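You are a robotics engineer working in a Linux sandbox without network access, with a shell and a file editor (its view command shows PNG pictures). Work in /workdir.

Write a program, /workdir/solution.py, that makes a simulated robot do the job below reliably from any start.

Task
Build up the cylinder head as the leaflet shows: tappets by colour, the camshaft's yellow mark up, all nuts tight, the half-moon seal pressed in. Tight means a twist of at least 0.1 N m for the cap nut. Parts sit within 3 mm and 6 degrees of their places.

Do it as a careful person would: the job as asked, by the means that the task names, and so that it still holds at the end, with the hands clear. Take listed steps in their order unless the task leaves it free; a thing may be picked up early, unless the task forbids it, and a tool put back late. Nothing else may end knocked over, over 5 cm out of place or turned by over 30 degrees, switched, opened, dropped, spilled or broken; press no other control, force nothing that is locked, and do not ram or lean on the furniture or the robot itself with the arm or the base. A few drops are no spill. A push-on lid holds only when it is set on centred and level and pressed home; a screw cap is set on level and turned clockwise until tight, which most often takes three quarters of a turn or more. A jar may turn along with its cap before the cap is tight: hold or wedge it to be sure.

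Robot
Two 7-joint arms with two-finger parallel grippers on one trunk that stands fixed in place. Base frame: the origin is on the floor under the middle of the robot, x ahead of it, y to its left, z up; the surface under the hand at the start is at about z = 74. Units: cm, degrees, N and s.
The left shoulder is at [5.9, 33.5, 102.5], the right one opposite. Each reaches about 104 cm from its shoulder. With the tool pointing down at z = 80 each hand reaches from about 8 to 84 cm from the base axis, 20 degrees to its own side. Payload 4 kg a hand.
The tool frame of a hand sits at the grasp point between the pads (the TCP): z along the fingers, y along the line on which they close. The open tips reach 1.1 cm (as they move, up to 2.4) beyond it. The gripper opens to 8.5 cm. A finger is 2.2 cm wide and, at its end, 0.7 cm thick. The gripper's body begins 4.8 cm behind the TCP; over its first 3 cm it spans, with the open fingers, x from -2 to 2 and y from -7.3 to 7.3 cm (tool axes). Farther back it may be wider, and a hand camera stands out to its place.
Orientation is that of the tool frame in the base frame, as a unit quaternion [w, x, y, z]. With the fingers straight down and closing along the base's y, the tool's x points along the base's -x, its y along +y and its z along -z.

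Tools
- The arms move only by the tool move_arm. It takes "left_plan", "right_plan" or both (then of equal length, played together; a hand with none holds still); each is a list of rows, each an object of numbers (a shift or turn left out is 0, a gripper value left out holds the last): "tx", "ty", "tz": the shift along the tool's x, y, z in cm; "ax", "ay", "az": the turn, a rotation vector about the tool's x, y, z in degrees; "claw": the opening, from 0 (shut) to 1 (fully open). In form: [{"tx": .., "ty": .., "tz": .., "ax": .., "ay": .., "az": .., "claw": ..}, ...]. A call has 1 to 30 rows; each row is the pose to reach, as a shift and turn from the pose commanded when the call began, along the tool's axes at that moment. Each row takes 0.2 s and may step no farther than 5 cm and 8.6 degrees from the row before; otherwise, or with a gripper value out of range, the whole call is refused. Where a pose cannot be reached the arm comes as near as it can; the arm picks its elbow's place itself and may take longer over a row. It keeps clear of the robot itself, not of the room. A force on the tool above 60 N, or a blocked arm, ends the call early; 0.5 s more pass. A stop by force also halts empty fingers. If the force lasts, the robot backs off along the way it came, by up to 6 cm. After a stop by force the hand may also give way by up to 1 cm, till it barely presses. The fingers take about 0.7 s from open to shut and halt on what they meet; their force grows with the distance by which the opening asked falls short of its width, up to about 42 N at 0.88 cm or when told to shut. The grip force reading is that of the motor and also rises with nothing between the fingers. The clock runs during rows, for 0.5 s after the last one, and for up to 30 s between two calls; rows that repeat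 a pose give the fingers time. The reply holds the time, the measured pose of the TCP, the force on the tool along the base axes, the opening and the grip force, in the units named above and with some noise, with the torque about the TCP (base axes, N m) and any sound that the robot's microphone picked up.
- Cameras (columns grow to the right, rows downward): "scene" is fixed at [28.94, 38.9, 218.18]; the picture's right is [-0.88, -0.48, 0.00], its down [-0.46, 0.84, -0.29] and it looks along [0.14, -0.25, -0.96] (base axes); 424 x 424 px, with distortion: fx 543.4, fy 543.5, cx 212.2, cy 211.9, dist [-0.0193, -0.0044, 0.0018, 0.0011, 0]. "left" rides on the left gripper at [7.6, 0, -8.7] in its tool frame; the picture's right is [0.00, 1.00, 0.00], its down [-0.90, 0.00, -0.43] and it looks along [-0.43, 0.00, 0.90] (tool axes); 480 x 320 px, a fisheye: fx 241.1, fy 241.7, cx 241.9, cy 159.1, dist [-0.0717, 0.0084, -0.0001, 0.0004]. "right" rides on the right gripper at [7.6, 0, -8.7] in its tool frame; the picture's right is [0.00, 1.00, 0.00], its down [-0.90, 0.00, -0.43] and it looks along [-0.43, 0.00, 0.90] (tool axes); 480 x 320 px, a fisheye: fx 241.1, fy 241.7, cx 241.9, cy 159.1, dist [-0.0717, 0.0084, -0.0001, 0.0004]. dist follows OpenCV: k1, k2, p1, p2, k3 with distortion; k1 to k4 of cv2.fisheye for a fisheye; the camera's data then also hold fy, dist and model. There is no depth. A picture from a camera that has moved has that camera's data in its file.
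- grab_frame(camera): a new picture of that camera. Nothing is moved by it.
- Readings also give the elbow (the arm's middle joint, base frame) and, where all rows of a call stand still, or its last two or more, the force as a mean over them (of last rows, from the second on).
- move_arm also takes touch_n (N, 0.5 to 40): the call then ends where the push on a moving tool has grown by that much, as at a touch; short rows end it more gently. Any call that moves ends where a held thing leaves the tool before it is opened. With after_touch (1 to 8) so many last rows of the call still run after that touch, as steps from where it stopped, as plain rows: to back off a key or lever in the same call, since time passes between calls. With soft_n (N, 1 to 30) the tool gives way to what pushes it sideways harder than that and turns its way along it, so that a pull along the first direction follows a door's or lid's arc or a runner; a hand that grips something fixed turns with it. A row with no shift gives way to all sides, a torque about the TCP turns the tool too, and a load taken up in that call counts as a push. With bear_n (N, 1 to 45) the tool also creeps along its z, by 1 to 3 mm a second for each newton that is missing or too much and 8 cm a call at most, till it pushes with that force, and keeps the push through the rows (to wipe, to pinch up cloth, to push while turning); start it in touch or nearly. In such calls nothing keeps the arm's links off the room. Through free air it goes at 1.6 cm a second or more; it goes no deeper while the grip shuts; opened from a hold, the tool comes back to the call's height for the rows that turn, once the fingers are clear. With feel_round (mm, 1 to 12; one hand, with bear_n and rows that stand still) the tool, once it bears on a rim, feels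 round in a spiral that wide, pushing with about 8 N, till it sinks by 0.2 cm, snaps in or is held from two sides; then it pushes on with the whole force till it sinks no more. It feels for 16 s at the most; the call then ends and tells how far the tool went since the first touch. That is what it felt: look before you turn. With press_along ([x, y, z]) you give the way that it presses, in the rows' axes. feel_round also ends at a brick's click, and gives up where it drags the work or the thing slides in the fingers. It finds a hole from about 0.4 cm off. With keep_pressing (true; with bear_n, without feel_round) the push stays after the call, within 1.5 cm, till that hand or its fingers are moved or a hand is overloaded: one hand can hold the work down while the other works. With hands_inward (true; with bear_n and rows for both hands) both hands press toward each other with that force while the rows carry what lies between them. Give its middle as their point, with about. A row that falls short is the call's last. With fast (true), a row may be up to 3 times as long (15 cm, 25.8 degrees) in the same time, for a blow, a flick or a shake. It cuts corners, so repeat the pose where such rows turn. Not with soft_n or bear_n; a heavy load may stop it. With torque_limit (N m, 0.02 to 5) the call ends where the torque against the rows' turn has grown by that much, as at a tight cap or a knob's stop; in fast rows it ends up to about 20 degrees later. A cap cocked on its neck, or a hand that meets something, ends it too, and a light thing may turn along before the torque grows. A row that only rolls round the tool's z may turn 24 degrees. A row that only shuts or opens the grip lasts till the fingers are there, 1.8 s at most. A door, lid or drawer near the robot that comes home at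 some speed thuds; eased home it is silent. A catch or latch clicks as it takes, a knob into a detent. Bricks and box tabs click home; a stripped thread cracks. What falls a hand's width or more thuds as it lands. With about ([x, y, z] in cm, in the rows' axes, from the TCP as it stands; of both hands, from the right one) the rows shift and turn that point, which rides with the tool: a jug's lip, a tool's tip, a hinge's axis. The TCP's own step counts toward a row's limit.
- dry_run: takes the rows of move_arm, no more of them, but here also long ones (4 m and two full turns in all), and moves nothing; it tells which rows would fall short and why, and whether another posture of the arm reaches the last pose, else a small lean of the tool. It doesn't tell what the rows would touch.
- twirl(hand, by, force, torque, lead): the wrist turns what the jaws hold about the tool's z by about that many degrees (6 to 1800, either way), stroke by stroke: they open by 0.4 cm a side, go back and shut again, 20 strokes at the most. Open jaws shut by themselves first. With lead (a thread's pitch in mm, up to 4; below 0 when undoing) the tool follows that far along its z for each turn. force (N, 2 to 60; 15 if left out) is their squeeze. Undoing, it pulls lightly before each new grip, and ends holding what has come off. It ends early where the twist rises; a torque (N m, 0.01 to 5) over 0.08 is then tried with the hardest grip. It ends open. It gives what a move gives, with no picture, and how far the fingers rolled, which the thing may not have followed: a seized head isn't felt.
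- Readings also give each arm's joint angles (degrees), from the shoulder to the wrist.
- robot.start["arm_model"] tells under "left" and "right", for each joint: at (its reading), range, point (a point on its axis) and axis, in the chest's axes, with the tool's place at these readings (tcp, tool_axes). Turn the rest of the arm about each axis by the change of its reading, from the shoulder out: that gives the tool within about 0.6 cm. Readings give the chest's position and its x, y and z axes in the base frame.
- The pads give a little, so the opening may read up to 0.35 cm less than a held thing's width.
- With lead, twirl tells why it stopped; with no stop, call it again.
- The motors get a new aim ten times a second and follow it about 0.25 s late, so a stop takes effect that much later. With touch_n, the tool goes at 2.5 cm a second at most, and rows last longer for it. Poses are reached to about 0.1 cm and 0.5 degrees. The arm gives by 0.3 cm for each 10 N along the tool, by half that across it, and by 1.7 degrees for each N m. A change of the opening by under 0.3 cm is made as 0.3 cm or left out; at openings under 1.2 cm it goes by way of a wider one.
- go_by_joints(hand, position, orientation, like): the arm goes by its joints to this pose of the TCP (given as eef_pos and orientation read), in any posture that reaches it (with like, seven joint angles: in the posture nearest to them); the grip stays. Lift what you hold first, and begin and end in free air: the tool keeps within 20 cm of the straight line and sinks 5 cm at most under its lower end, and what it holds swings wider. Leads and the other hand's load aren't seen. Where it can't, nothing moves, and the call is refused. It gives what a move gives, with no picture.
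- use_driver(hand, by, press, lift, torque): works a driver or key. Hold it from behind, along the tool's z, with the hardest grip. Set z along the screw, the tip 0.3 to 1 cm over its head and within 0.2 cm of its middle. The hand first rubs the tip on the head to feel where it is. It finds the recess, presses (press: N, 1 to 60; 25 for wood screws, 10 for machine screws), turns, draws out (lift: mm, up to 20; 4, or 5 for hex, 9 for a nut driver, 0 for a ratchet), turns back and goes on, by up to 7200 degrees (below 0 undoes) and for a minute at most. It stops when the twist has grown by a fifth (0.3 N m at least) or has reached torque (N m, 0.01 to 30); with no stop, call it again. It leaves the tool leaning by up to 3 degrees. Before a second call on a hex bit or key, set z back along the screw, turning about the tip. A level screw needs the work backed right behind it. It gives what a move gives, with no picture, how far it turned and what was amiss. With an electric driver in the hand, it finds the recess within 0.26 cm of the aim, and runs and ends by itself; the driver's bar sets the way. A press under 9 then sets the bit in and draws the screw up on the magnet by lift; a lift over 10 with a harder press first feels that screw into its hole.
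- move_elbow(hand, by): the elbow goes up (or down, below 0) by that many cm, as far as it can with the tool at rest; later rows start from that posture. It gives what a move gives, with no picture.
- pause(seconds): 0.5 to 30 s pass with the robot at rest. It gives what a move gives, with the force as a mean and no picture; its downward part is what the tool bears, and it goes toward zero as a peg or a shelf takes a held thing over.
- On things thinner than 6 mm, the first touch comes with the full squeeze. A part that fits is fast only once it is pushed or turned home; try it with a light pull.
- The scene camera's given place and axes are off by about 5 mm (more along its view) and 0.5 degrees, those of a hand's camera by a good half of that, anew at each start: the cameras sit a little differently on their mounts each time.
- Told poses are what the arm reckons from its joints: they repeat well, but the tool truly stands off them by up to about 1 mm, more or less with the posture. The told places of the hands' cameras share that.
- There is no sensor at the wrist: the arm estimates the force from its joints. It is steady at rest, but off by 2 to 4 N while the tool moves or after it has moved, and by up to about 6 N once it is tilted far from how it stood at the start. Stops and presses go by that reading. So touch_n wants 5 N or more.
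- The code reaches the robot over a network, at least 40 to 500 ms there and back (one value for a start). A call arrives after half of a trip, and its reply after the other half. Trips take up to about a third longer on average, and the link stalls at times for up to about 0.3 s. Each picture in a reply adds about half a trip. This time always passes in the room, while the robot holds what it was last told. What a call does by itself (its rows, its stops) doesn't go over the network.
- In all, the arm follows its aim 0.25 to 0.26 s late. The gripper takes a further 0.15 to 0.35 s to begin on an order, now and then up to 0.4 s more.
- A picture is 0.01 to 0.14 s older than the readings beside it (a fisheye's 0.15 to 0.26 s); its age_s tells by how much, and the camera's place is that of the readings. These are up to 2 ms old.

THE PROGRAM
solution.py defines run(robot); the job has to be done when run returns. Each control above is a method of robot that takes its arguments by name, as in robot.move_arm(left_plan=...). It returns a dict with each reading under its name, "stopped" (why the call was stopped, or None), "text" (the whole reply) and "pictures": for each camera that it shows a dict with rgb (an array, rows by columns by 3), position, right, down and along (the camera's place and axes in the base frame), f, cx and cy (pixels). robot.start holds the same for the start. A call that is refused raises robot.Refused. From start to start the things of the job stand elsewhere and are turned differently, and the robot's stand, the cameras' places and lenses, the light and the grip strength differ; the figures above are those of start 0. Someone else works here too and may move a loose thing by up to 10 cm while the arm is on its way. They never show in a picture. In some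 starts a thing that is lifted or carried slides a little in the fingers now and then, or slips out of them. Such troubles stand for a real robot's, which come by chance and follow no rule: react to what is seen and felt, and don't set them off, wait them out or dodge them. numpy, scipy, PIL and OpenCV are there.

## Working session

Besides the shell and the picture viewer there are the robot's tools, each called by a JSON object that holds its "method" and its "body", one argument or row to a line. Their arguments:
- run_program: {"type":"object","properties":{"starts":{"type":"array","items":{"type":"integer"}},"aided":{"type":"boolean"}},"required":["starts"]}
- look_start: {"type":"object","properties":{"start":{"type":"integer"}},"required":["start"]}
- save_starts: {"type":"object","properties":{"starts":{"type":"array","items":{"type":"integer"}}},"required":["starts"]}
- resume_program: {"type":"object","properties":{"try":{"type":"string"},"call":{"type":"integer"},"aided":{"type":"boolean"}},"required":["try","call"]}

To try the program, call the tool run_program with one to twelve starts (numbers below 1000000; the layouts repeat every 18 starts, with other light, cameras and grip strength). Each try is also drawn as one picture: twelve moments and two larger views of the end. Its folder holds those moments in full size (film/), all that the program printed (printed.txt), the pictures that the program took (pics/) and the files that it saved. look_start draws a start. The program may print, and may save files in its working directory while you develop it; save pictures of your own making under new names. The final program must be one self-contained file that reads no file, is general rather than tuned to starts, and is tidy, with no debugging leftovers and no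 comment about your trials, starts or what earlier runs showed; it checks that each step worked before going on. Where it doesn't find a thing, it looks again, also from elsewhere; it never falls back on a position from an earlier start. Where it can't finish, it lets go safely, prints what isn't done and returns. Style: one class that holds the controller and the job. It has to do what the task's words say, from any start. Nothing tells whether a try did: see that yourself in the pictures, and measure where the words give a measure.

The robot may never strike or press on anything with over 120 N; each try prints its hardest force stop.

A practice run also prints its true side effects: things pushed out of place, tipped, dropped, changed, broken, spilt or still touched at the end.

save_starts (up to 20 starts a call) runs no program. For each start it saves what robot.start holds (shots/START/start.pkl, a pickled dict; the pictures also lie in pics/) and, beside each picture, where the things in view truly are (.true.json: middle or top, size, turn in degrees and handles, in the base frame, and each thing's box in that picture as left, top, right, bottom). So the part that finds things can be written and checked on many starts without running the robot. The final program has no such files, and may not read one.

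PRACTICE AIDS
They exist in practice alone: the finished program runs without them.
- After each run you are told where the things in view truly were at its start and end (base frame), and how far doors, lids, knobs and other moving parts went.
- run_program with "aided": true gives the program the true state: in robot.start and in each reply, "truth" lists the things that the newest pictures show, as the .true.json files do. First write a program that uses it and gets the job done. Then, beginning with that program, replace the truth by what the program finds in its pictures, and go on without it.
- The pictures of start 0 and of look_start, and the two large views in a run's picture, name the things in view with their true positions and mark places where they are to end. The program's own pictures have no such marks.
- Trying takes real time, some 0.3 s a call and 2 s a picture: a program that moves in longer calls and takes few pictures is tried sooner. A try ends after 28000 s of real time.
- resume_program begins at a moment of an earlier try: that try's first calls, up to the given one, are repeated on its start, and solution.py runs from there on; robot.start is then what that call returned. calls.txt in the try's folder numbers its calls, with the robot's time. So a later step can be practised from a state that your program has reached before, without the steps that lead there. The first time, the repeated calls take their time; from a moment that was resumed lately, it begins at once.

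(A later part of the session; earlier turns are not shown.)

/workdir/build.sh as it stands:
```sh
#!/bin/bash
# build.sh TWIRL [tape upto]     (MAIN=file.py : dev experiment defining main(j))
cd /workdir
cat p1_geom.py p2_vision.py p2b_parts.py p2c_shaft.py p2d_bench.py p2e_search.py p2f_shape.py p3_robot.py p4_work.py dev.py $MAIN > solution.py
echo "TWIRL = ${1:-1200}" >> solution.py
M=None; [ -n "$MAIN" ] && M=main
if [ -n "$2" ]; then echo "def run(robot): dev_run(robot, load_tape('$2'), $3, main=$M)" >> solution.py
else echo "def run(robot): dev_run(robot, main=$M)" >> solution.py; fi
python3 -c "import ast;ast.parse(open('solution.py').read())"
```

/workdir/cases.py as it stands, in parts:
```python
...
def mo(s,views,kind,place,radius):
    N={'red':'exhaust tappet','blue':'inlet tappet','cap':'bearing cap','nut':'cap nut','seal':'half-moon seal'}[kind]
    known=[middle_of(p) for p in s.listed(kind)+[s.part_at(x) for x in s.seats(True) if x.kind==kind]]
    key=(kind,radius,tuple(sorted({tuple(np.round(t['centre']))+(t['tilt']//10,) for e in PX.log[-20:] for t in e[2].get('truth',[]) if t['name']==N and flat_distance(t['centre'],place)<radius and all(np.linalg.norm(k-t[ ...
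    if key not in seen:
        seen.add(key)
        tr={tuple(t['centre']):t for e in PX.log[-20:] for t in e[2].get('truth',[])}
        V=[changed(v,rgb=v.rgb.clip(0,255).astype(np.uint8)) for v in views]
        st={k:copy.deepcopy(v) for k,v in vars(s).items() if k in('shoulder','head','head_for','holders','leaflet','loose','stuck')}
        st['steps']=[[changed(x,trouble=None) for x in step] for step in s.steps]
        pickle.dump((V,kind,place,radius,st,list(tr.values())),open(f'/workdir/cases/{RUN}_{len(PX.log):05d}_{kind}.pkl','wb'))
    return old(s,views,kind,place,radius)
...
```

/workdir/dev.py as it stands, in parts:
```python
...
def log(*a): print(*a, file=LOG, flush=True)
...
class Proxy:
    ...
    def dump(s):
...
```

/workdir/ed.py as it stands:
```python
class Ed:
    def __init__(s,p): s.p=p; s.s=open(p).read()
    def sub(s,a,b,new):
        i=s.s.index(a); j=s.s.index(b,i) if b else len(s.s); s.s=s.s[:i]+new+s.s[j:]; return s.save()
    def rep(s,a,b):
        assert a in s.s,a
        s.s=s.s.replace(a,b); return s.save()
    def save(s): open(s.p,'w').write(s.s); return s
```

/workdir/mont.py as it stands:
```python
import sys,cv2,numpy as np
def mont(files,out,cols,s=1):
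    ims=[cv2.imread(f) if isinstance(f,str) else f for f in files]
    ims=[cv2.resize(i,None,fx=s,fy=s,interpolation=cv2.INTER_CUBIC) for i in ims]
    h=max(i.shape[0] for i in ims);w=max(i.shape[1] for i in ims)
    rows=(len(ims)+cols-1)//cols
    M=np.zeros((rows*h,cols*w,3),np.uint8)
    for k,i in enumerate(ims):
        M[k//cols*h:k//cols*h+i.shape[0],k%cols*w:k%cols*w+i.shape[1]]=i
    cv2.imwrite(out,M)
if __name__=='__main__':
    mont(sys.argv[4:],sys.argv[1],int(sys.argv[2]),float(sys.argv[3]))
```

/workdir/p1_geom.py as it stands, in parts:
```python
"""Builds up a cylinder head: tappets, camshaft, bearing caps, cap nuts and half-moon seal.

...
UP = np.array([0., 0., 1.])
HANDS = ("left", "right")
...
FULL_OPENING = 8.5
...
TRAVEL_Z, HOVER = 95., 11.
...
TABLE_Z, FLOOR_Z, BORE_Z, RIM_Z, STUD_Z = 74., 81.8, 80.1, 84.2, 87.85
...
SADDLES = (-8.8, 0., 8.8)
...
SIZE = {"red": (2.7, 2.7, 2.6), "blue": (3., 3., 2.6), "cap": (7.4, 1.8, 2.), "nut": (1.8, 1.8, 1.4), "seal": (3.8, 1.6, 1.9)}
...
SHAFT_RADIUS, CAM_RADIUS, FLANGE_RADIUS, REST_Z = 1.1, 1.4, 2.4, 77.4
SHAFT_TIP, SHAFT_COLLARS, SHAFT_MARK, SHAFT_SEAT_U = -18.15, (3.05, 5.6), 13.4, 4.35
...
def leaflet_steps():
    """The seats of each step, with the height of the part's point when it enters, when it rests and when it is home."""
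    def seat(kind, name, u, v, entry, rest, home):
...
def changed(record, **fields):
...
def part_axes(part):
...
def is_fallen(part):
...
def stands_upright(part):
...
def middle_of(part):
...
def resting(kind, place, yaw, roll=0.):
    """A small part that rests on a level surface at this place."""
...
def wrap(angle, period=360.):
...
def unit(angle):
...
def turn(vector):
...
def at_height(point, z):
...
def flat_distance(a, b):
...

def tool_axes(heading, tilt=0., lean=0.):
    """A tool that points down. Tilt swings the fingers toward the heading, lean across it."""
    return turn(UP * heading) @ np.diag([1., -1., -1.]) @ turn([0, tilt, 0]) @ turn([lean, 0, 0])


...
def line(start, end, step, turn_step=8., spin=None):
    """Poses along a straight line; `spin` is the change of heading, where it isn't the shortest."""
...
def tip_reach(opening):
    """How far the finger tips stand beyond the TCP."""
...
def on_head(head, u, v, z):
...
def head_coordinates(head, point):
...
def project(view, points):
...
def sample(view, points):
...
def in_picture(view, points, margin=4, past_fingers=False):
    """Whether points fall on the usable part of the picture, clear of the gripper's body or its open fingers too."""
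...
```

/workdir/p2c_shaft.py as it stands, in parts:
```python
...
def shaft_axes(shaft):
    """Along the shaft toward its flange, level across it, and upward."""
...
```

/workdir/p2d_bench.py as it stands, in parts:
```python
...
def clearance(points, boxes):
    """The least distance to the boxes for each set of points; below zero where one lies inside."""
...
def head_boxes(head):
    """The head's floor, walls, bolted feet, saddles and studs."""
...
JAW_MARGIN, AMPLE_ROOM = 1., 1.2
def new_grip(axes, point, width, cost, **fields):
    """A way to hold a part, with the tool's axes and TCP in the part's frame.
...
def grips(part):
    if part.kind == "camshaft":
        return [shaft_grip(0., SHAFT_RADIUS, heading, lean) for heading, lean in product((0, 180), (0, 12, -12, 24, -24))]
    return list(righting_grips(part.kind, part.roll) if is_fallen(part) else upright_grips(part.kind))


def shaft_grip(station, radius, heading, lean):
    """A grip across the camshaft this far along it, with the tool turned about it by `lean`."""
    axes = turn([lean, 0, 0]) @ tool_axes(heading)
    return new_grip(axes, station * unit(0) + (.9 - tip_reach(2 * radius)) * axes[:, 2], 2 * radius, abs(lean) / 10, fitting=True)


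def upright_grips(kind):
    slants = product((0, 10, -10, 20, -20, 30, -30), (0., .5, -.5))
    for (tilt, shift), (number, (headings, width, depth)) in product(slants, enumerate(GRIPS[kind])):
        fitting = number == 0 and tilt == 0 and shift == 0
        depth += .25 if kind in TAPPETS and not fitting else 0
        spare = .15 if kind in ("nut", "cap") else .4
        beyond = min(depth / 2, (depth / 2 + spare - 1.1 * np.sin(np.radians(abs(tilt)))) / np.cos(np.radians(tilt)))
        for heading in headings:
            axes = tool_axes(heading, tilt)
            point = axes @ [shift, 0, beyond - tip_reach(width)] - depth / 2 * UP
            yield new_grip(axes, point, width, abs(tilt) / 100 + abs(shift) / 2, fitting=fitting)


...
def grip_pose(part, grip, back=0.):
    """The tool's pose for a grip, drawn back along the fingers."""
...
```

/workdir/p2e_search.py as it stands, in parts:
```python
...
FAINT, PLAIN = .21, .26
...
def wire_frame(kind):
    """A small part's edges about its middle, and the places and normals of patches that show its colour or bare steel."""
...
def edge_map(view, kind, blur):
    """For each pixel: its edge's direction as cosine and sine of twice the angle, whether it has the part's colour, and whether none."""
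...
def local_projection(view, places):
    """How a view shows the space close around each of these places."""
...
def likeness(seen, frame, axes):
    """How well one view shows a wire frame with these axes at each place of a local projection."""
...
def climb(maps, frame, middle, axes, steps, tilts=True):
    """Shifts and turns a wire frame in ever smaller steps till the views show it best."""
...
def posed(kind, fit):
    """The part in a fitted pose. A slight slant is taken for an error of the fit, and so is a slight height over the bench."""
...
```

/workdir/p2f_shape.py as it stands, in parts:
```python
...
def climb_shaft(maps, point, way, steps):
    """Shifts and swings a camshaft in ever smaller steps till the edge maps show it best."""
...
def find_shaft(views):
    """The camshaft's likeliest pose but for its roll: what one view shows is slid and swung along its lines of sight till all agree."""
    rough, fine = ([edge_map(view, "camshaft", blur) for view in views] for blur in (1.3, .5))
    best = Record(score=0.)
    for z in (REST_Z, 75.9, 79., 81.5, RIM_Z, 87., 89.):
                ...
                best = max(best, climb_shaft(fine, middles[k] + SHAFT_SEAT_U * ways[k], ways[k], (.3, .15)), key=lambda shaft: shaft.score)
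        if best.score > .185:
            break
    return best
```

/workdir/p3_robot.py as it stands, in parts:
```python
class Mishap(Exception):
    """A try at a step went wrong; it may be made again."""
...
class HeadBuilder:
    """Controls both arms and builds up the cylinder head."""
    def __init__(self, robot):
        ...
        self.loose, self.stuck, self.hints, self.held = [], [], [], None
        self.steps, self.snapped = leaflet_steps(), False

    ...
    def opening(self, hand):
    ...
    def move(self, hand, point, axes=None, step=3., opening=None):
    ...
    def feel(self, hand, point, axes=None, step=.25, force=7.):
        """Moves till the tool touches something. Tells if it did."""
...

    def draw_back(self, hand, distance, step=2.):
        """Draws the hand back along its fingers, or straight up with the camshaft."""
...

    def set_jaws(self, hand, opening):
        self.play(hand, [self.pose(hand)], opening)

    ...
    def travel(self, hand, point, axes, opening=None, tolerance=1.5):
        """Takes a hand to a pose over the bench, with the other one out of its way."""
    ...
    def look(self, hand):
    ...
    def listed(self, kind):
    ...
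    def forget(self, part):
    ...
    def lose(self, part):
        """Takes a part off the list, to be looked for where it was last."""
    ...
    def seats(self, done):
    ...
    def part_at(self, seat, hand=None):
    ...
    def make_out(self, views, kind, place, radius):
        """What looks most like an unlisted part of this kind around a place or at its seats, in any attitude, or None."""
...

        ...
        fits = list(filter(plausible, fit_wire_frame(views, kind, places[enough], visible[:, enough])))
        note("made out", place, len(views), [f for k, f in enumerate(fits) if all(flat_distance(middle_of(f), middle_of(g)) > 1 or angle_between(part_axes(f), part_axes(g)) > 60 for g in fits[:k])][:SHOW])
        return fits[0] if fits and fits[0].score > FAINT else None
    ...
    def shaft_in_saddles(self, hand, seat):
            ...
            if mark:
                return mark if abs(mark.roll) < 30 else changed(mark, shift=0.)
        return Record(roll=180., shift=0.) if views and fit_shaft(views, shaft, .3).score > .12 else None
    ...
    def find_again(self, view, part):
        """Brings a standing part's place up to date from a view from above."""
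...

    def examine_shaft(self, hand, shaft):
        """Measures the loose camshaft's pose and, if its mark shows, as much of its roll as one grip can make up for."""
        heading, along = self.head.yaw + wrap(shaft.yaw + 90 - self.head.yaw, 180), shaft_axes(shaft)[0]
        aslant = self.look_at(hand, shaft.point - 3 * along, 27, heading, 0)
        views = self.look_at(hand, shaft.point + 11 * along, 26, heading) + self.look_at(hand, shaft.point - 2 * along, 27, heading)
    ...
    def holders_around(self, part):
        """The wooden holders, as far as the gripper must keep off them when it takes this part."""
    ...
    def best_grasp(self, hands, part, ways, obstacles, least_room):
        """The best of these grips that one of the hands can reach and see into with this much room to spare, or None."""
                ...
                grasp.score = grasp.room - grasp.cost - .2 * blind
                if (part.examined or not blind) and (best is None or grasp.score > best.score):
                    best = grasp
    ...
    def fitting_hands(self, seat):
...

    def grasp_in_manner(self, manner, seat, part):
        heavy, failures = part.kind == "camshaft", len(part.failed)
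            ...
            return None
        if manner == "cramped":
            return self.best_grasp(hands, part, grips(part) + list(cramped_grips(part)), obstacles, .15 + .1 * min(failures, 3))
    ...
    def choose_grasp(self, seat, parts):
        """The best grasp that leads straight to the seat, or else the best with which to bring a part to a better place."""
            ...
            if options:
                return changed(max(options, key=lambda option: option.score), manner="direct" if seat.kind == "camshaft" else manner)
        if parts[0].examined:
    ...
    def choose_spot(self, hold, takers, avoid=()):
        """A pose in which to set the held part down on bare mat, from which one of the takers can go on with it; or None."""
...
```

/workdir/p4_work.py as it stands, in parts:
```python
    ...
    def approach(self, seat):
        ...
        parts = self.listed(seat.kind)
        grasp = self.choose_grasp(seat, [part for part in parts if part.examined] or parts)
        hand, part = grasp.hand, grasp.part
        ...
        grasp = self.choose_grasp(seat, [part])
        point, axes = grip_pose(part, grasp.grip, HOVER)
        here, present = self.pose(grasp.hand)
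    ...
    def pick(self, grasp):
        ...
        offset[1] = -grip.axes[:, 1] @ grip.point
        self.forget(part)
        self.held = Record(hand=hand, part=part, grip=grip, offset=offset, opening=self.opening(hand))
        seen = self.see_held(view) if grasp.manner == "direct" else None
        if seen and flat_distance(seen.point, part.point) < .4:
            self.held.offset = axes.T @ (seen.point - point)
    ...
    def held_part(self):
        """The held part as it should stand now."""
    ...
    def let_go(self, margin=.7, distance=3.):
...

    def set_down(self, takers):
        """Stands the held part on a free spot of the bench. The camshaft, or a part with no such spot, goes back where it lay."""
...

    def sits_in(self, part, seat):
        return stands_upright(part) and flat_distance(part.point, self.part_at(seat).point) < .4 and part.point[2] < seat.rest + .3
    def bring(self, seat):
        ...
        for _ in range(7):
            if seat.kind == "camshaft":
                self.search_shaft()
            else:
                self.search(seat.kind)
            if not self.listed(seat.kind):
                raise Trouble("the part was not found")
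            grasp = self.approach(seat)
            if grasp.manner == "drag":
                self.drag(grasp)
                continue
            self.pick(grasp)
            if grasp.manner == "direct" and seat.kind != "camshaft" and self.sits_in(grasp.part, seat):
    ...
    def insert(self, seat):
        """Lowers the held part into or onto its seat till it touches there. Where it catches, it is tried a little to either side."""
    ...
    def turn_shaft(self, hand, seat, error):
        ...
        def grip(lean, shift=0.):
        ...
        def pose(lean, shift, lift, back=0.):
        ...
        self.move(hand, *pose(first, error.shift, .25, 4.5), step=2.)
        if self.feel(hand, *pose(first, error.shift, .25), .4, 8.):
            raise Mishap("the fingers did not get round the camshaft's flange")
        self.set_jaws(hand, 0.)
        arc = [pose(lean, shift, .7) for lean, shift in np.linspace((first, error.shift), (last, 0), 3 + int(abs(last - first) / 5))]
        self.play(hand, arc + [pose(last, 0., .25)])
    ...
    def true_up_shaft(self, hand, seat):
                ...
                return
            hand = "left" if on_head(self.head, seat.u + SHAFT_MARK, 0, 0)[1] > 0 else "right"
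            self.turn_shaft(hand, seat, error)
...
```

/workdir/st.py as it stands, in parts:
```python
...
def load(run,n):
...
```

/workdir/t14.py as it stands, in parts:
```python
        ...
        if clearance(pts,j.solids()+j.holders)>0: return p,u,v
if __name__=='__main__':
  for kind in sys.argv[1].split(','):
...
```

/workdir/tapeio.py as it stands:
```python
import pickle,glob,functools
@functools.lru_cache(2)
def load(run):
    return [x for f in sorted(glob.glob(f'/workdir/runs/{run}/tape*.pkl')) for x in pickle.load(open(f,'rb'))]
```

```bash
cd /workdir && python3 - <<'E'
from ed import Ed
b=Ed('p2d_bench.py')
b.rep('''        return [shaft_grip(0., SHAFT_RADIUS, heading, lean) for heading, lean in product((0, 180), (0, 12, -12, 24, -24))]''',
'''        return [shaft_grip(u, SHAFT_RADIUS, heading, lean) for u, heading, lean in product((0, -3.8, -4.6), (0, 180), range(-36, 37, 12))]''')
b.sub('    """A grip across the camshaft this far','def upright_grips','''    """A grip across the camshaft this far along it, with the tool turned about it by `lean`."""
    axes = turn([lean, 0, 0]) @ tool_axes(heading)
    point = station * unit(0) + (.9 - tip_reach(2 * radius)) * axes[:, 2]
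    return new_grip(axes, point, 2 * radius, abs(lean) / 12 + abs(station) / 10, fitting=station == 0, release=-lean)


''')
f=Ed('p2f_shape.py')
f.sub('        if best.score > .185:',None,'''        if best.score > .185:
            way = shaft_axes(best)[0]
            lookalikes = [(best.point + (u + (side - 1) * SHAFT_SEAT_U) * way, side * way) for u in SADDLES for side in (1, -1)]
            return max((climb_shaft(fine, *pose, (.3, .15)) for pose in lookalikes), key=lambda shaft: shaft.score)
    return best
''')
r=Ed('p3_robot.py')
r.rep('if (part.examined or not blind) and','if (part.examined or part.kind == "camshaft" or not blind) and')
r.rep('''                return changed(max(options, key=lambda option: option.score), manner="direct" if seat.kind == "camshaft" else manner)''',
'''                best = max(options, key=lambda option: option.score)
                return changed(best, manner="direct" if seat.kind == "camshaft" and best.grip.fitting else manner)''')
r.rep('''                return mark if abs(mark.roll) < 30 else changed(mark, shift=0.)''','''                return mark if abs(mark.roll) < 30 else Record(roll=mark.roll if mark.score > .1 else 180 * np.sign(mark.roll), shift=0.)''')
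r.rep('self.steps, self.snapped = leaflet_steps(), False','self.steps, self.snapped, self.shaft_at_first = leaflet_steps(), False, None')
r.rep('''    def examine_shaft(self, hand, shaft):
        """Measures the loose camshaft's pose and, if its mark shows, as much of its roll as one grip can make up for."""
        heading, along = self.head.yaw + wrap(shaft.yaw + 90 - self.head.yaw, 180), shaft_axes(shaft)[0]
''','''    def examine_shaft(self, shaft):
        """Measures the loose camshaft's pose and, if its mark shows, as much of its roll as one grip can make up for."""
        hand, heading, along = nearer_hand(shaft.point), self.head.yaw + wrap(shaft.yaw + 90 - self.head.yaw, 180), shaft_axes(shaft)[0]
''')
g=Ed('p1_geom.py')
g.rep('''def tool_axes(heading''','''def nearer_hand(point):
    return "left" if point[1] > 0 else "right"


def tool_axes(heading''')
w=Ed('p4_work.py')
w.sub('        grasp = self.choose_grasp(seat, [part for part in parts if','        point, axes = grip_pose(part, grasp.grip, HOVER)','''        if seat.kind == "camshaft":
            part = parts[0]
            self.examine_shaft(part)
        else:
            grasp = self.choose_grasp(seat, [part for part in parts if part.examined] or parts)
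            part = grasp.part
            if not part.examined:
                self.travel(grasp.hand, *grip_pose(part, grasp.grip, HOVER), FULL_OPENING)
                self.find_again(self.look(grasp.hand), part)
        grasp = self.choose_grasp(seat, [part])
''')
w.rep('''hand = "left" if on_head(self.head, seat.u + SHAFT_MARK, 0, 0)[1] > 0 else "right"''','hand = nearer_hand(on_head(self.head, seat.u + SHAFT_MARK, 0, 0))')
w.rep('''        self.forget(part)
        self.held = Record(''','''        self.forget(part)
        if part.kind == "camshaft" and not self.shaft_at_first:
            self.shaft_at_first = part
        self.held = Record(''')
w.sub('    def set_down(','    def sits_in','''    def lower_to(self, part):
        """Takes the held part to this pose, till it touches. Tells if it got there."""
        hold = self.held
        point, axes = grip_pose(part, hold.grip)
        self.travel(hold.hand, point + HOVER * self.way_back(axes), axes)
        self.move(hold.hand, point + 5 * self.way_back(axes), axes, 2.)
        self.feel(hold.hand, point + .6 * UP, axes, .5) or self.feel(hold.hand, point - .6 * UP, axes, .2, 6.)
        return self.pose(hold.hand)[0][2] < point[2] + 1.

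    def set_down(self, takers):
        """Stands the held part on a free spot of the bench, or else where it lay. The camshaft goes back to where it lay at first."""
        hold, taken = self.held, []
        if hold.part.kind == "camshaft":
            part = changed(self.shaft_at_first, roll=hold.grip.release, failed=[])
            self.lower_to(part)
        else:
            for _ in range(3):
                part = self.choose_spot(hold, takers, taken) or hold.part
                if self.lower_to(part):
                    break
                taken.append(part.point)
                self.draw_back(hold.hand, 5.)
            if part is not hold.part:
                stands = changed(self.held_part(), roll=part.roll, pitch=0.)
                part = resting(part.kind, at_height(middle_of(stands), TABLE_Z), stands.yaw, part.roll if is_fallen(part) else 0.)
        if stands_upright(hold.part) and hold.grip.square:
            self.loose.append(part)
        else:
            self.lose(part)
        self.let_go(JAW_MARGIN + .6, HOVER)

''')
w.rep('''        if self.feel(hand, *pose(first, error.shift, .25), .4, 8.):
            raise Mishap("the fingers did not get round the camshaft's flange")
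        self.set_jaws(hand, 0.)
''','''        if not self.feel(hand, *pose(first, error.shift, .25), .4, 8.):
            self.set_jaws(hand, 0.)
        if abs(self.opening(hand) - 2 * FLANGE_RADIUS) > .4:
            raise Mishap("the fingers did not get round the camshaft's flange")
''')
r.sub('    def draw_back(','    def set_jaws','''    def way_back(self, axes):
        """The way in which a hand leaves a place: along its fingers, or straight up with the camshaft."""
        return UP if self.held and self.held.part.kind == "camshaft" else -axes[:, 2]

    def draw_back(self, hand, distance, step=2.):
        point, axes = self.pose(hand)
        self.move(hand, point + distance * self.way_back(axes), step=step)

''')
E
MAIN=x_cam.py ./build.sh 60; cat t9.py; cat /tmp/cases.log; ls cases | grep -c '^02'
```

```text
from lib import *
import time
CAM_RADIUS=1.4; SHAFT_PLAIN=float(sys.argv[2]); SHAFT_COLLARS=(3.05,5.6); exec(open('p2f_shape.py').read())
for f in sorted(glob.glob('states/sh_%s.pkl'%sys.argv[1])):
    c=pickle.load(open(f,'rb')); LOGS=[]; V=[changed(v,rgb=v.rgb.astype(np.float32)) for v in c.views]
    V=sorted(V,key=lambda v:flat_distance(slide_to_height(v,v.place+v.axes[:,2],77.),c.head.origin)+50*(v.place[2]<110))[:6]; t=time.time(); s=find_shaft(V)
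    print(c.name[-8:],np.round((s.point-c.true.point)@part_axes(c.true),1),'y%.1f p%.1f s%.2f'%(wrap(s.yaw-c.true.yaw),s.pitch,s.score),'%.0fs'%(time.time()-t),[int(l[1]*100) for l in LOGS][:12])
5
```

```bash
cd /workdir && python3 - <<'E'
from ed import Ed
b=Ed('p2d_bench.py')
b.rep('abs(lean) / 12 + abs(station) / 10, fitting','np.sqrt(abs(lean) / 12) + 1.5 * (station != 0), fitting')
r=Ed('p3_robot.py')
r.sub('    def grasp_in_manner(','        if manner == "cramped":','''    def shaft_grasp(self, seat, shaft):
        """The best grasp with which to fit the camshaft or, if it has strayed, to put it back where it lay at first."""
        strayed = self.shaft_at_first and flat_distance(shaft.point, self.shaft_at_first.point) > 1
        ways, solids = [grip for grip in grips(shaft) if grip.fitting or strayed], self.solids(but=[shaft])
        for obstacles, least_room in ((solids + self.holders_around(shaft), .3), (solids, 0.)):
            grasp = self.best_grasp(self.fitting_hands(seat), changed(shaft, examined=True), ways, obstacles, least_room)
            if grasp:
                return changed(grasp, part=shaft, manner="direct" if grasp.grip.fitting else "indirect")
        self.lose(shaft)
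        raise Mishap("no grip was found for the camshaft")

    def grasp_in_manner(self, manner, seat, part):
        hands, failures = self.fitting_hands(seat) if manner == "direct" else HANDS, len(part.failed)
        solids = self.solids(but=[part])
        obstacles = solids + self.holders_around(part)
        if manner == "direct" and stands_upright(part) and failures < 2:
            return self.best_grasp(hands, part, [grip for grip in grips(part) if grip.fitting], obstacles, .3)
        if manner == "indirect" and failures < 3:
            return self.best_grasp(hands, part, grips(part), obstacles, .3)
        if not part.examined:
            return None
''')
r.rep('if (part.examined or part.kind == "camshaft" or not blind) and','if (part.examined or not blind) and')
r.rep('''                best = max(options, key=lambda option: option.score)
                return changed(best, manner="direct" if seat.kind == "camshaft" and best.grip.fitting else manner)''','''                return changed(max(options, key=lambda option: option.score), manner=manner)''')
w=Ed('p4_work.py')
w.sub('        if seat.kind == "camshaft":\n            part = parts[0]','        point, axes = grip_pose(part, grasp.grip, HOVER)','''        if seat.kind == "camshaft":
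            self.examine_shaft(parts[0])
            grasp = self.shaft_grasp(seat, parts[0])
        else:
            grasp = self.choose_grasp(seat, [part for part in parts if part.examined] or parts)
            if not grasp.part.examined:
                self.travel(grasp.hand, *grip_pose(grasp.part, grasp.grip, HOVER), FULL_OPENING)
                self.find_again(self.look(grasp.hand), grasp.part)
                grasp = self.choose_grasp(seat, [grasp.part])
''')
w.rep('        point, axes = grip_pose(part, grasp.grip, HOVER)\n        here','        point, axes = grip_pose(grasp.part, grasp.grip, HOVER)\n        here')
E
MAIN=x_cam.py ./build.sh 60; sleep 500; cat /tmp/cases.log; ls cases | grep -c '^02'
```

```text
Not done: bearing cap 3 (the part was not found).
68
```

```bash
cd /workdir && cat slips.py | head -20; for d in runs/01[2789]_start* runs/02[12]_start*; do echo -n "$(basename $d | sed 's/_start/s/'):"; grep 'MISHAP.*slipped' $d/log.txt | sed 's/.*#\([0-9]*\) MISHAP the \([a-z]*\) has.*/\2/' | tr '\n' ' '; echo -n '| '; done
```

```text
import glob,os,re,sys,numpy as np
from tapeio import load
for d in sorted(glob.glob('runs/'+sys.argv[1]+'_start*')):
    if not os.path.exists(d+'/log.txt'): continue
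    L=open(d+'/log.txt').read()
    ns=[int(m) for m in re.findall(r'call (\d+) move_arm stopped[^\n]*left the tool',L)]
    if not ns: continue
    try: T=load(os.path.basename(d))
    except Exception as e: print(d,ns,'no tape'); continue
    m=re.findall(r'fit_mount.*origin=\[([-\d.]+),([-\d.]+).*?yaw=([-\d.]+)',L)
    if not T or not m: print(d,ns); continue
    ox,oy,yaw=map(float,m[-1]); c,s=np.cos(np.radians(yaw)),np.sin(np.radians(yaw))
    for n in ns:
        nm,k,o=T[n]; h='left' if 'left_plan' in k else 'right'; p=np.array(o[h+'_eef_pos']); 
        q=[T[i][2] for i in range(n) if i and h+'_eef_pos' in T[i][2]][-1]
        uv=lambda p:(round(-(p[0]-ox)*s+(p[1]-oy)*c,1),round((p[0]-ox)*c+(p[1]-oy)*s,1),round(p[2],1))
        what=re.search(r'#%d MISHAP the (\w+)'%(n+1),L)
        print(d[5:],n,what and what[1],'from',uv(q[h+'_eef_pos']),'at',uv(p),o.get('heard'))
012s4:| 012s5:      #349 MISHAP bearing cap 1 the cap has slipped out of the fingers       #454 MISHAP bearing cap 2 the cap has slipped out of the fingers | 012s6:| 012s7:      #554 MISHAP bearing cap 3 the cap has slipped out of the fingers       #740 MISHAP nut 5 the nut has slipped out of the fingers | 012s8:      #93 MISHAP blue tappet in bore 4 the blue has slipped out of the fingers       #399 MISHAP bearing cap 3 the cap has slipped out of the fingers | 012s9:      #473 MISHAP bearing cap 3 the cap has slipped out of the fingers | 017s11:| 017s12:| 017s14:| 017s15:| 017s16:| 017s17:blue | 017s5:blue nut | 017s6:blue blue camshaft cap | 017s7:| 017s9:| 018s18:| 018s19:| 018s20:| 018s21:| 018s22:| 018s23:| 018s24:| 018s25:camshaft | 018s26:| 018s30:| 019s31:blue seal | 019s32:red cap seal | 019s33:| 019s34:| 019s35:| 019s38:| 019s39:| 019s41:| 019s47:| 019s48:| 021s1:| 021s10:camshaft | 021s13:cap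 cap cap | 021s14:| 021s17:blue camshaft cap nut | 021s2:| 021s29:| 021s7:nut nut seal | 021s8:red cap | 021s9:red red cap | 022s10:camshaft | 022s11:| 022s12:| 022s14:| 022s17:blue blue blue | 022s2:| 022s5:red red | 022s7:red red red camshaft | 
```

```bash
cd /workdir && cat > slips.py <<'E'
import glob,os,re,sys,pickle,numpy as np
for d in sorted(glob.glob('runs/'+sys.argv[1]+'_start*')):
    if not os.path.exists(d+'/tape00.pkl'): continue
    L=open(d+'/log.txt').read()
    ox,oy,yaw=map(float,re.findall(r'fit_mount.*origin=\[([-\d.]+),([-\d.]+).*?yaw=([-\d.]+)',L)[-1]); c,s=np.cos(np.radians(yaw)),np.sin(np.radians(yaw))
    for n,what in re.findall(r'#(\d+) MISHAP the (\w+) has slipped',L):
        n=int(n)-1; nm,k,o=pickle.load(open(d+'/tape%02d.pkl'%(n//150),'rb'))[n%150]
        if nm!='move_arm': print(d[5:],n,what,nm); continue
        h='left' if 'left_plan' in k else 'right'; p=np.array(o[h+'_eef_pos'])
        print(d[5:].replace('_start','s'),what,round(-(p[0]-ox)*s+(p[1]-oy)*c),round((p[0]-ox)*c+(p[1]-oy)*s),round(p[2]),end=' | ')
E
python3 slips.py '0[12][0-9]'; cat /tmp/cases.log; ls cases | grep -c '^02'
```

```text
017s17 blue -24 -14 83 | 017s5 blue 25 -3 95 | 017s5 nut -21 2 95 | 017s6 blue 22 -2 95 | 017s6 blue 17 -8 88 | 017s6 camshaft 4 -16 85 | 017s6 cap -15 12 82 | 018s25 camshaft 4 -8 95 | 019s31 blue 27 -3 87 | 019s31 seal -16 0 93 | 019s32 red 32 -3 85 | 019s32 cap -36 12 95 | 019s32 seal -49 -4 87 | 021s10 camshaft -3 -6 95 | 021s13 cap -15 3 91 | 021s13 cap -15 2 92 | 021s13 cap -15 2 92 | 021s17 blue 32 3 88 | 021s17 camshaft 4 0 88 | 021s17 cap -7 13 87 | 021s17 nut -20 -11 82 | 021s7 nut -24 -8 93 | 021s7 nut -15 -22 95 | 021s7 seal -16 0 87 | 021s8 red 34 -12 95 | 021s8 cap 20 -13 93 | 021s9 red 30 -12 79 | 021s9 red 19 -7 95 | 021s9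 cap -14 1 91 | 022s10 camshaft -9 0 96 | 022s17 blue 32 3 90 | 022s17 blue -18 -10 95 | 022s17 blue -41 -4 85 | 022s5 red 35 -3 95 | 022s5 red 20 -9 95 | 022s7 red -3 0 87 | 022s7 red -3 13 88 | 022s7 red -3 13 83 | 022s7 camshaft 4 -6 95 | Not done: bearing cap 3 (the part was not found).
69
```

```bash
cd /workdir; ps aux | grep cases.py | head -5 | cut -c1-150; sleep 560; ls cases | grep '^02' | cut -d_ -f1,2 | uniq -c
```

```text
agent     6733  0.0  0.0   3528  2404 ?        S    06:56   0:00 xargs -P 2 -n 1 timeout 3000 python3 cases.py
agent     6788  0.0  0.0   7696  3220 ?        S    06:59   0:00 timeout 3000 python3 cases.py 021_start2
agent     6793  0.0  0.0   7696  3240 ?        S    07:04   0:00 timeout 3000 python3 cases.py 021_start7
     10 021_start10
      7 021_start13
     25 021_start1
     24 021_start2
     25 021_start7
     20 021_start8
     21 021_start9
      8 022_start17
      4 022_start5
      4 022_start7
```

```bash
cd /workdir && sleep 200; cat /tmp/cases.log | tail -1; cat > ev.py <<'E'
# ev.py in|out|all kinds... : make_out on stored cases against the truth
import sys,glob,pickle,time,os
D=os.environ.get('SRC','.')
exec(''.join(open(D+'/'+f).read() for f in ('p1_geom.py','p2_vision.py','p2b_parts.py','p2c_shaft.py','p2d_bench.py','p2e_search.py','p2f_shape.py','p3_robot.py','p4_work.py')))
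if os.environ.get('PATCH'): exec(open(os.environ['PATCH']).read())
N={'red':'exhaust tappet','blue':'inlet tappet','cap':'bearing cap','nut':'cap nut','seal':'half-moon seal'}
FITS=[]; SHOW=99
def note(*a):
    if a[0]=='made out': FITS[:]=a[3]
def case(f,light=False):
    V,kind,place,radius,st,tr=pickle.load(open(f,'rb'))
    j=HeadBuilder.__new__(HeadBuilder); j.stuck=[]; vars(j).update(st)
    tr=[t for t in tr if t['name']==N[kind] and not any(np.linalg.norm(t['centre']-middle_of(p))<1 for p in j.listed(kind)+j.stuck+[j.part_at(s) for s in j.seats(True) if s.kind==kind])]
    return j,V if light else [changed(v,rgb=v.rgb.astype(np.float32)) for v in V],kind,place,radius,tr
def uv(j,m): return '(%.1f,%.1f,%.1f)'%(*head_coordinates(j.head,m),m[2])
def index():
    I=pickle.load(open('cases.idx','rb')) if os.path.exists('cases.idx') else {}
    for f in sorted(glob.glob('cases/*.pkl')):
        if f not in I:
            j,V,kind,place,radius,tr=case(f,True); want=sorted([x for x in tr if flat_distance(x['centre'],place)<radius and x['centre'][2]>70],key=lambda x:-x['centre'][2])
            over=clearance(at_height(place,0)[None],head_boxes(j.head)[:1])<4
            I[f]=(kind,('none' if over else 'far') if not want else 'in' if want[0]['centre'][2]>79 else 'out',radius,want and tuple(np.round(want[0]['centre'])))
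    pickle.dump(I,open('cases.idx','wb')); return I
def pick(where,kinds):
    seen=set(); F=[]
    for f,(k,w,r,c) in index().items():
        key=(f.split('_')[:2].__repr__(),k,str(c))
        if k in kinds and w in where.split(',') and key not in seen and r>5: seen.add(key); F.append(f)
    return F
def tilt_of(p): return np.degrees(np.arccos(part_axes(p)[2,2].clip(-1,1)))
def one(f):
    j,V,kind,place,radius,tr=case(f); t=time.time(); j.make_out(V,kind,place,radius); t=time.time()-t
    true=false=0; err=0; fp=''
    for p in FITS:
        m=middle_of(p); good=[x for x in tr if np.linalg.norm(m-x['centre'])<.6 and abs(x['tilt']-tilt_of(p))<25]
        if good and not true: true=p.score; err=np.linalg.norm(m-good[0]['centre'])
        if not good and p.score>false: false=p.score; fp=uv(j,m)+'t%d'%tilt_of(p)
    want=[x for x in tr if flat_distance(x['centre'],place)<radius]
    ok=(true>max(false,FAINT)) if want else false<PLAIN
    return ok,true,t,'%s %s %s T%.2f e%.1f F%.2f%s %.0fs'%('ok ' if ok else 'BAD',f[6:-4].replace('_start','s').replace('_00','_'),' '.join(uv(j,x['centre'])+'t%d d%d'%(x['tilt'],flat_distance(x['centre'],place)) for x in want[:2]),true,err,false,fp,t)
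if __name__=='__main__':
    import multiprocessing as mp
    cv2.setNumThreads(1); F=pick(sys.argv[1],sys.argv[2:])
    with mp.Pool(2) as P: R=P.map(one,F,1)
    for r in R:
        if not r[0] or os.environ.get('V'): print(r[3])
    print('ok',sum(r[0] for r in R),'of',len(R),'t%.0f'%np.mean([r[2] for r in R]),' '.join('%d'%(100*r[1]) for r in sorted(R) if r[0] and r[1]))
E
OMP_NUM_THREADS=1 timeout 360 python3 ev.py in red blue nut seal cap
```

```text
Not done: nut 1 (the nut 1 can't be gripped where it lies).Traceback (most recent call last):
  File "/workdir/ev.py", line 43, in <module>
    cv2.setNumThreads(1); F=pick(sys.argv[1],sys.argv[2:])
                            ~~~~^^^^^^^^^^^^^^^^^^^^^^^^^^
  File "/workdir/ev.py", line 26, in pick
    for f,(k,w,r,c) in index().items():
                       ~~~~~^^
  File "/workdir/ev.py", line 20, in index
    j,V,kind,place,radius,tr=case(f,True); want=sorted([x for x in tr if flat_distance(x['centre'],place)<radius and x['centre'][2]>70],key=lambda x:-x['centre'][2])
                             ~~~~^^^^^^^^
  File "/workdir/ev.py", line 13, in case
    tr=[t for t in tr if t['name']==N[kind] and not any(np.linalg.norm(t['centre']-middle_of(p))<1 for p in j.listed(kind)+j.stuck+[j.part_at(s) for s in j.seats(True) if s.kind==kind])]
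                                                    ~~~^^^^^^^^^^^^^^^^^^^^^^^^^^^^^^^^^^^^^^^^^^^^^^^^^^^^^^^^^^^^^^^^^^^^^^^^^^^^^^^^^^^^^^^^^^^^^^^^^^^^^^^^^^^^^^^^^^^^^^^^^^^^^^^^^^
  File "/workdir/ev.py", line 13, in <genexpr>
    tr=[t for t in tr if t['name']==N[kind] and not any(np.linalg.norm(t['centre']-middle_of(p))<1 for p in j.listed(kind)+j.stuck+[j.part_at(s) for s in j.seats(True) if s.kind==kind])]
                                                                                   ~~~~~~~~~^^^
  File "<string>", line 95, in middle_of
KeyError: 'camshaft'
```

```bash
cd /workdir && sed -i 's/j.listed(kind)+j.stuck+/j.listed(kind)+[q for q in j.stuck if q.kind==kind]+/' ev.py && while pgrep -f cases.py >/dev/null; do sleep 5; done; OMP_NUM_THREADS=1 timeout 400 python3 ev.py in red blue nut seal cap 2>&1 | cut -c1-160
```

```text
Still running in the background as job /tmp/bash_jobs.1000/a514bd9af6c6 (pid 7236).
```

```bash
cat /tmp/bash_jobs.1000/a514bd9af6c6/stdout; cd /workdir
```

```text
BAD 021s10_01096_cap (8.3,4.6,84.6)t44 d4 T0.00 e0.0 F0.16(8.3,4.3,83.9)t89 6s
BAD 021s13_808_cap (-10.8,2.1,85.1)t119 d1 T0.00 e0.0 F0.10(-5.9,3.1,82.8)t0 6s
BAD 021s1_891_cap (-12.1,6.2,84.1)t0 d7 T0.00 e0.0 F0.14(-12.2,3.6,84.0)t180 6s
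BAD 021s2_01492_nut (-14.6,-0.2,83.6)t35 d6 T0.00 e0.0 F0.12(-14.6,-0.2,82.9)t180 3s
BAD 021s7_789_cap (-14.4,0.3,84.7)t51 d5 T0.00 e0.0 F0.11(-6.1,3.0,82.8)t179 6s
BAD 021s8_800_cap (-4.1,-3.5,84.1)t21 d5 T0.00 e0.0 F0.21(-4.2,-3.6,85.0)t0 7s
BAD 021s8_01627_nut (-10.9,-2.7,82.5)t0 d5 T0.14 e0.1 F0.11(-10.8,-2.8,82.5)t180 3s
BAD 021s9_01320_cap (-13.4,2.4,84.3)t77 d1 T0.10 e0.5 F0.11(-13.2,2.8,84.8)t0 5s
BAD 022s7_212_red (-2.6,0.3,82.5)t33 d0 T0.00 e0.0 F0.20(-2.6,-0.0,83.2)t59 4s
ok 22 of 31 t4 21 22 24 26 26 28 29 29 30 31 31 32 33 33 35 35 36 36 37 38 43 43
```

```bash
cd /workdir && cat > orc.py <<'E'
from ev import *
from mont import mont
ims=[]
for c in sys.argv[1:]:
    f=glob.glob('cases/'+c.replace('s','_start',1).replace(':','_*')+'_*')[0]; j,V,kind,place,radius,tr=case(f)
    x=max([x for x in tr if flat_distance(x['centre'],place)<radius],key=lambda x:x['centre'][2]); m=np.array(x['centre'],float)
    frame=wire_frame(kind); V=[v for v in V if in_picture(v,m,12,True)]; rough,fine=([edge_map(v,kind,b) for v in V] for b in (2.,.5))
    A=Rotation.random(2500 if kind in('cap','seal') else 300,random_state=1).as_matrix(); A=[a for a in A if abs(np.degrees(np.arccos(a[2,2]))-x['tilt'])<20]
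    seen=[local_projection(v,m[None]) for v in rough]; S=[sum(likeness(s,frame,a)[0] for s in seen) for a in A]
    fits=[climb(fine,frame,*(lambda r:(r.middle,r.axes))(climb(rough,frame,m,A[k],(.2,))),(.16,.08,.04)) for k in np.argsort(S)[::-1][:6]]
    b=max(fits,key=lambda r:r.score); p=posed(kind,b)
    print(c,kind,'t',x['tilt'],'-> %.2f err %.2f tilt %d yaw %d roll %d pitch %d'%(b.score,np.linalg.norm(b.middle-m),tilt_of(p),wrap(p.yaw-j.head.yaw),p.roll,p.pitch),[round(float(likeness(local_projection(v,b.middle[None]),frame,b.axes)[0]),2) for v in fine])
    row=[]
    for v in V:
        w=50 if kind=='cap' else 25; s=90/w; px=np.rint(project(v,m)).astype(int); im=np.pad(v.rgb[...,::-1].astype(np.uint8),((99,99),(99,99),(0,0)))[px[1]+99-w:px[1]+99+w,px[0]+99-w:px[0]+99+w]
        im=cv2.resize(im,(180,180),interpolation=cv2.INTER_CUBIC)
        if os.environ.get('W'):
            for q in project(v,b.middle+frame.edges[:,0]@b.axes.T): cv2.circle(im,tuple(np.rint((q-px+w+.5)*s).astype(int).tolist()),1,(0,255,0),-1)
        row.append(im)
    ims+=(row+[np.zeros((180,180,3),np.uint8)]*6)[:6]
mont(ims,'v/m.png',6,1)
E
OMP_NUM_THREADS=1 timeout 500 python3 orc.py 021s10:1096 021s13:808 021s1:891 021s7:789 021s8:800 021s9:1320 021s2:1492 021s8:1627 022s7:212
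```

```text
021s10:1096 cap t 44 -> 0.25 err 0.21 tilt 37 yaw -87 roll 37 pitch 0 [0.23, 0.08, 0.2, 0.56, 0.16, 0.39]
021s13:808 cap t 119 -> 0.17 err 0.24 tilt 124 yaw 136 roll 138 pitch 41 [0.19, 0.1, 0.16, 0.1, 0.27, 0.32]
021s1:891 cap t 0 -> 0.27 err 0.22 tilt 5 yaw -178 roll 0 pitch -5 [0.28, 0.35, 0.29, 0.53, 0.23, 0.1]
021s7:789 cap t 51 -> 0.15 err 0.49 tilt 32 yaw -161 roll -30 pitch 13 [0.14, 0.22, 0.23, 0.16, 0.13, 0.11]
021s8:800 cap t 21 -> 0.34 err 0.16 tilt 23 yaw 91 roll 0 pitch 23 [0.2, 0.32, 0.46, 0.33, 0.62, 0.25]
021s9:1320 cap t 77 -> 0.19 err 0.04 tilt 89 yaw -122 roll -90 pitch 23 [0.21, 0.3, 0.31, 0.28, 0.17, -0.04]
021s2:1492 nut t 35 -> 0.21 err 0.10 tilt 41 yaw 139 roll 41 pitch 0 [0.11, 0.0, 0.14, 0.31, 0.35, 0.43]
021s8:1627 nut t 0 -> 0.15 err 0.10 tilt 0 yaw -15 roll 0 pitch 0 [-0.15, -0.19, 0.18, 0.15, 0.52, 0.44]
022s7:212 red t 33 -> 0.44 err 0.04 tilt 32 yaw 87 roll 32 pitch 0 [0.46, 0.47, 0.55, 0.51, 0.44, 0.42]
```

View /workdir/v/m.png

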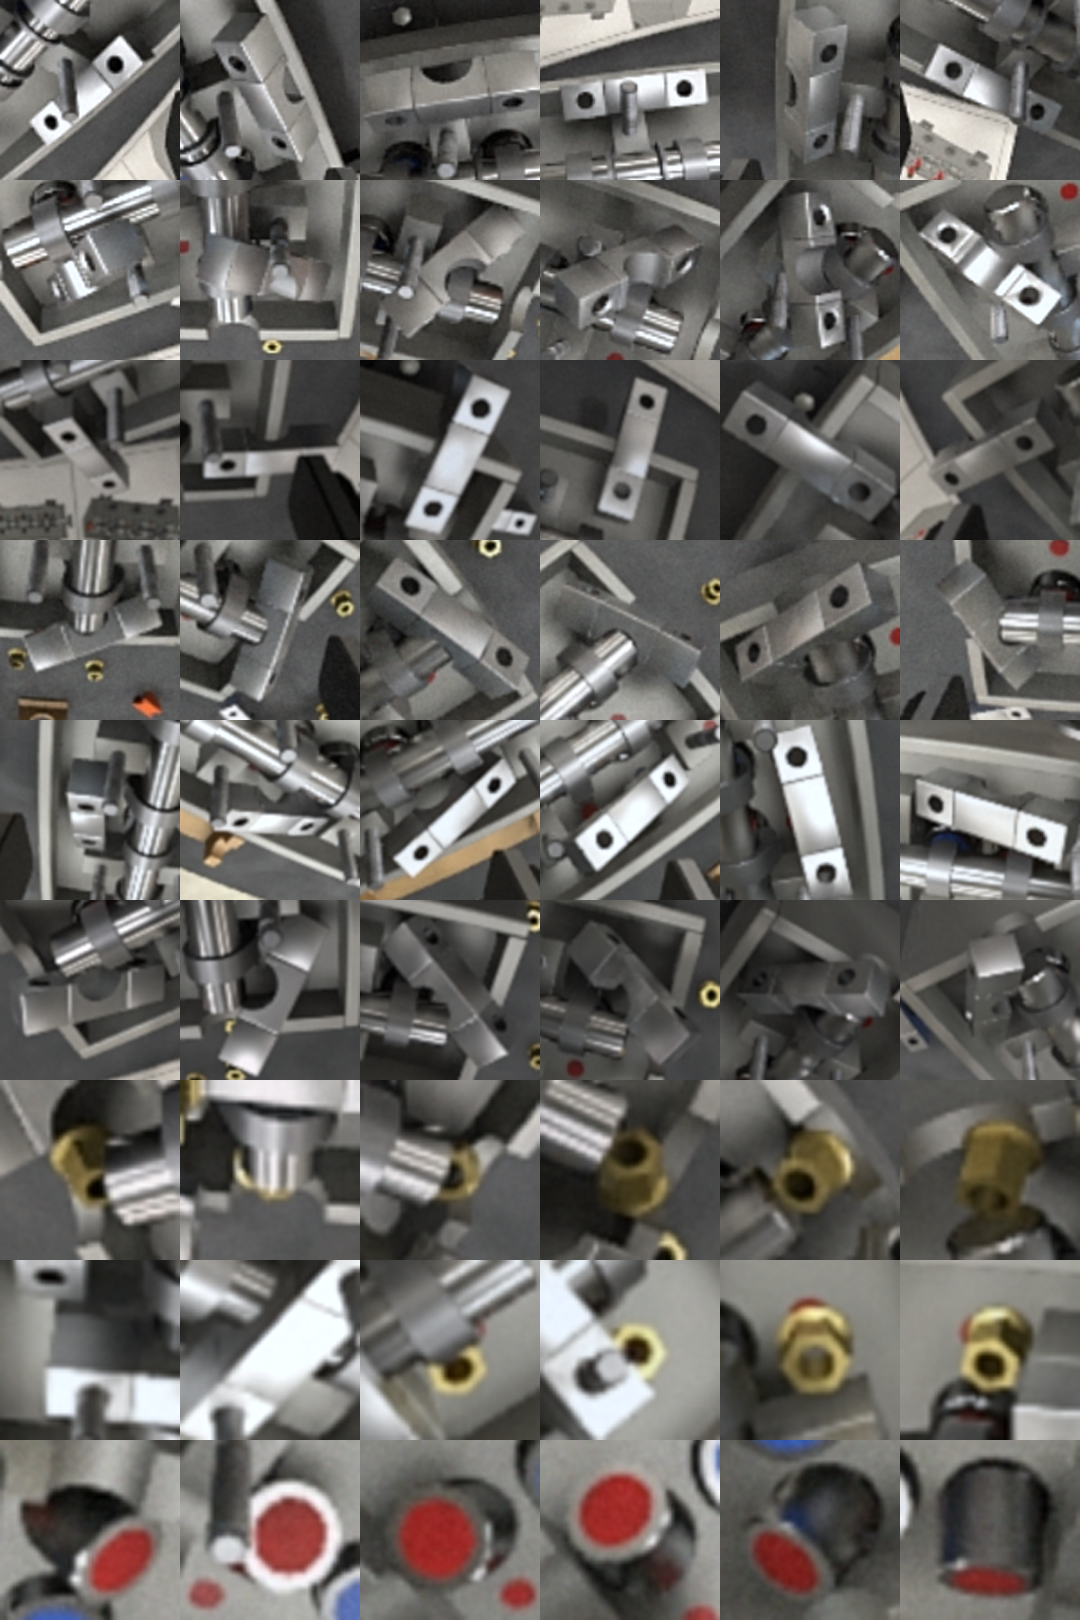

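```bash
cd /workdir && cat > /tmp/t.py <<'E'
import sys; sys.path.insert(0,'/workdir')
from ev import *
from mont import mont
ims=[]; n=0
for f in pick('out',['cap'])[::2]:
    j,V,kind,place,radius,tr=case(f); c=[x for x in tr if flat_distance(x['centre'],place)<7]
    if not c: continue
    p=j.make_out(V,kind,np.array(c[0]['centre']),2)
    if not p: continue
    A=part_axes(p); m=middle_of(p); print(f,p.roll,round(p.score,2))
    k=np.argmax(np.abs(A[2,1:]))+1; nrm=A[:,k]*np.sign(A[2,k]); o=3-k
    x,y=np.meshgrid(np.arange(-4.5,4.5,.02),np.arange(-1.5,1.5,.02)); P=m+nrm*SIZE['cap'][k]/2+x[...,None]*A[:,0]+y[...,None]*A[:,o]
    im=np.mean([sample(v,P) for v in V],0); im=(im/im.max()*255).clip(0,255).astype(np.uint8)[...,::-1].copy()
    for t in range(-4,5): cv2.line(im,(225+50*t,0),(225+50*t,8),(0,255,0))
    ims.append(im); n+=1
    if n==6: break
mont(ims,'v/m.png',3,1)
E
OMP_NUM_THREADS=1 timeout 500 python3 /tmp/t.py
```

```text
cases/016_start13_04979_cap.pkl 90 0.37
cases/021_start13_01231_cap.pkl 90 0.38
cases/021_start14_01275_cap.pkl 0 0.37
cases/021_start17_01609_cap.pkl 0 0.42
cases/021_start17_01698_cap.pkl -90 0.4
cases/021_start17_01836_cap.pkl 20.727034872871567 0.35
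```

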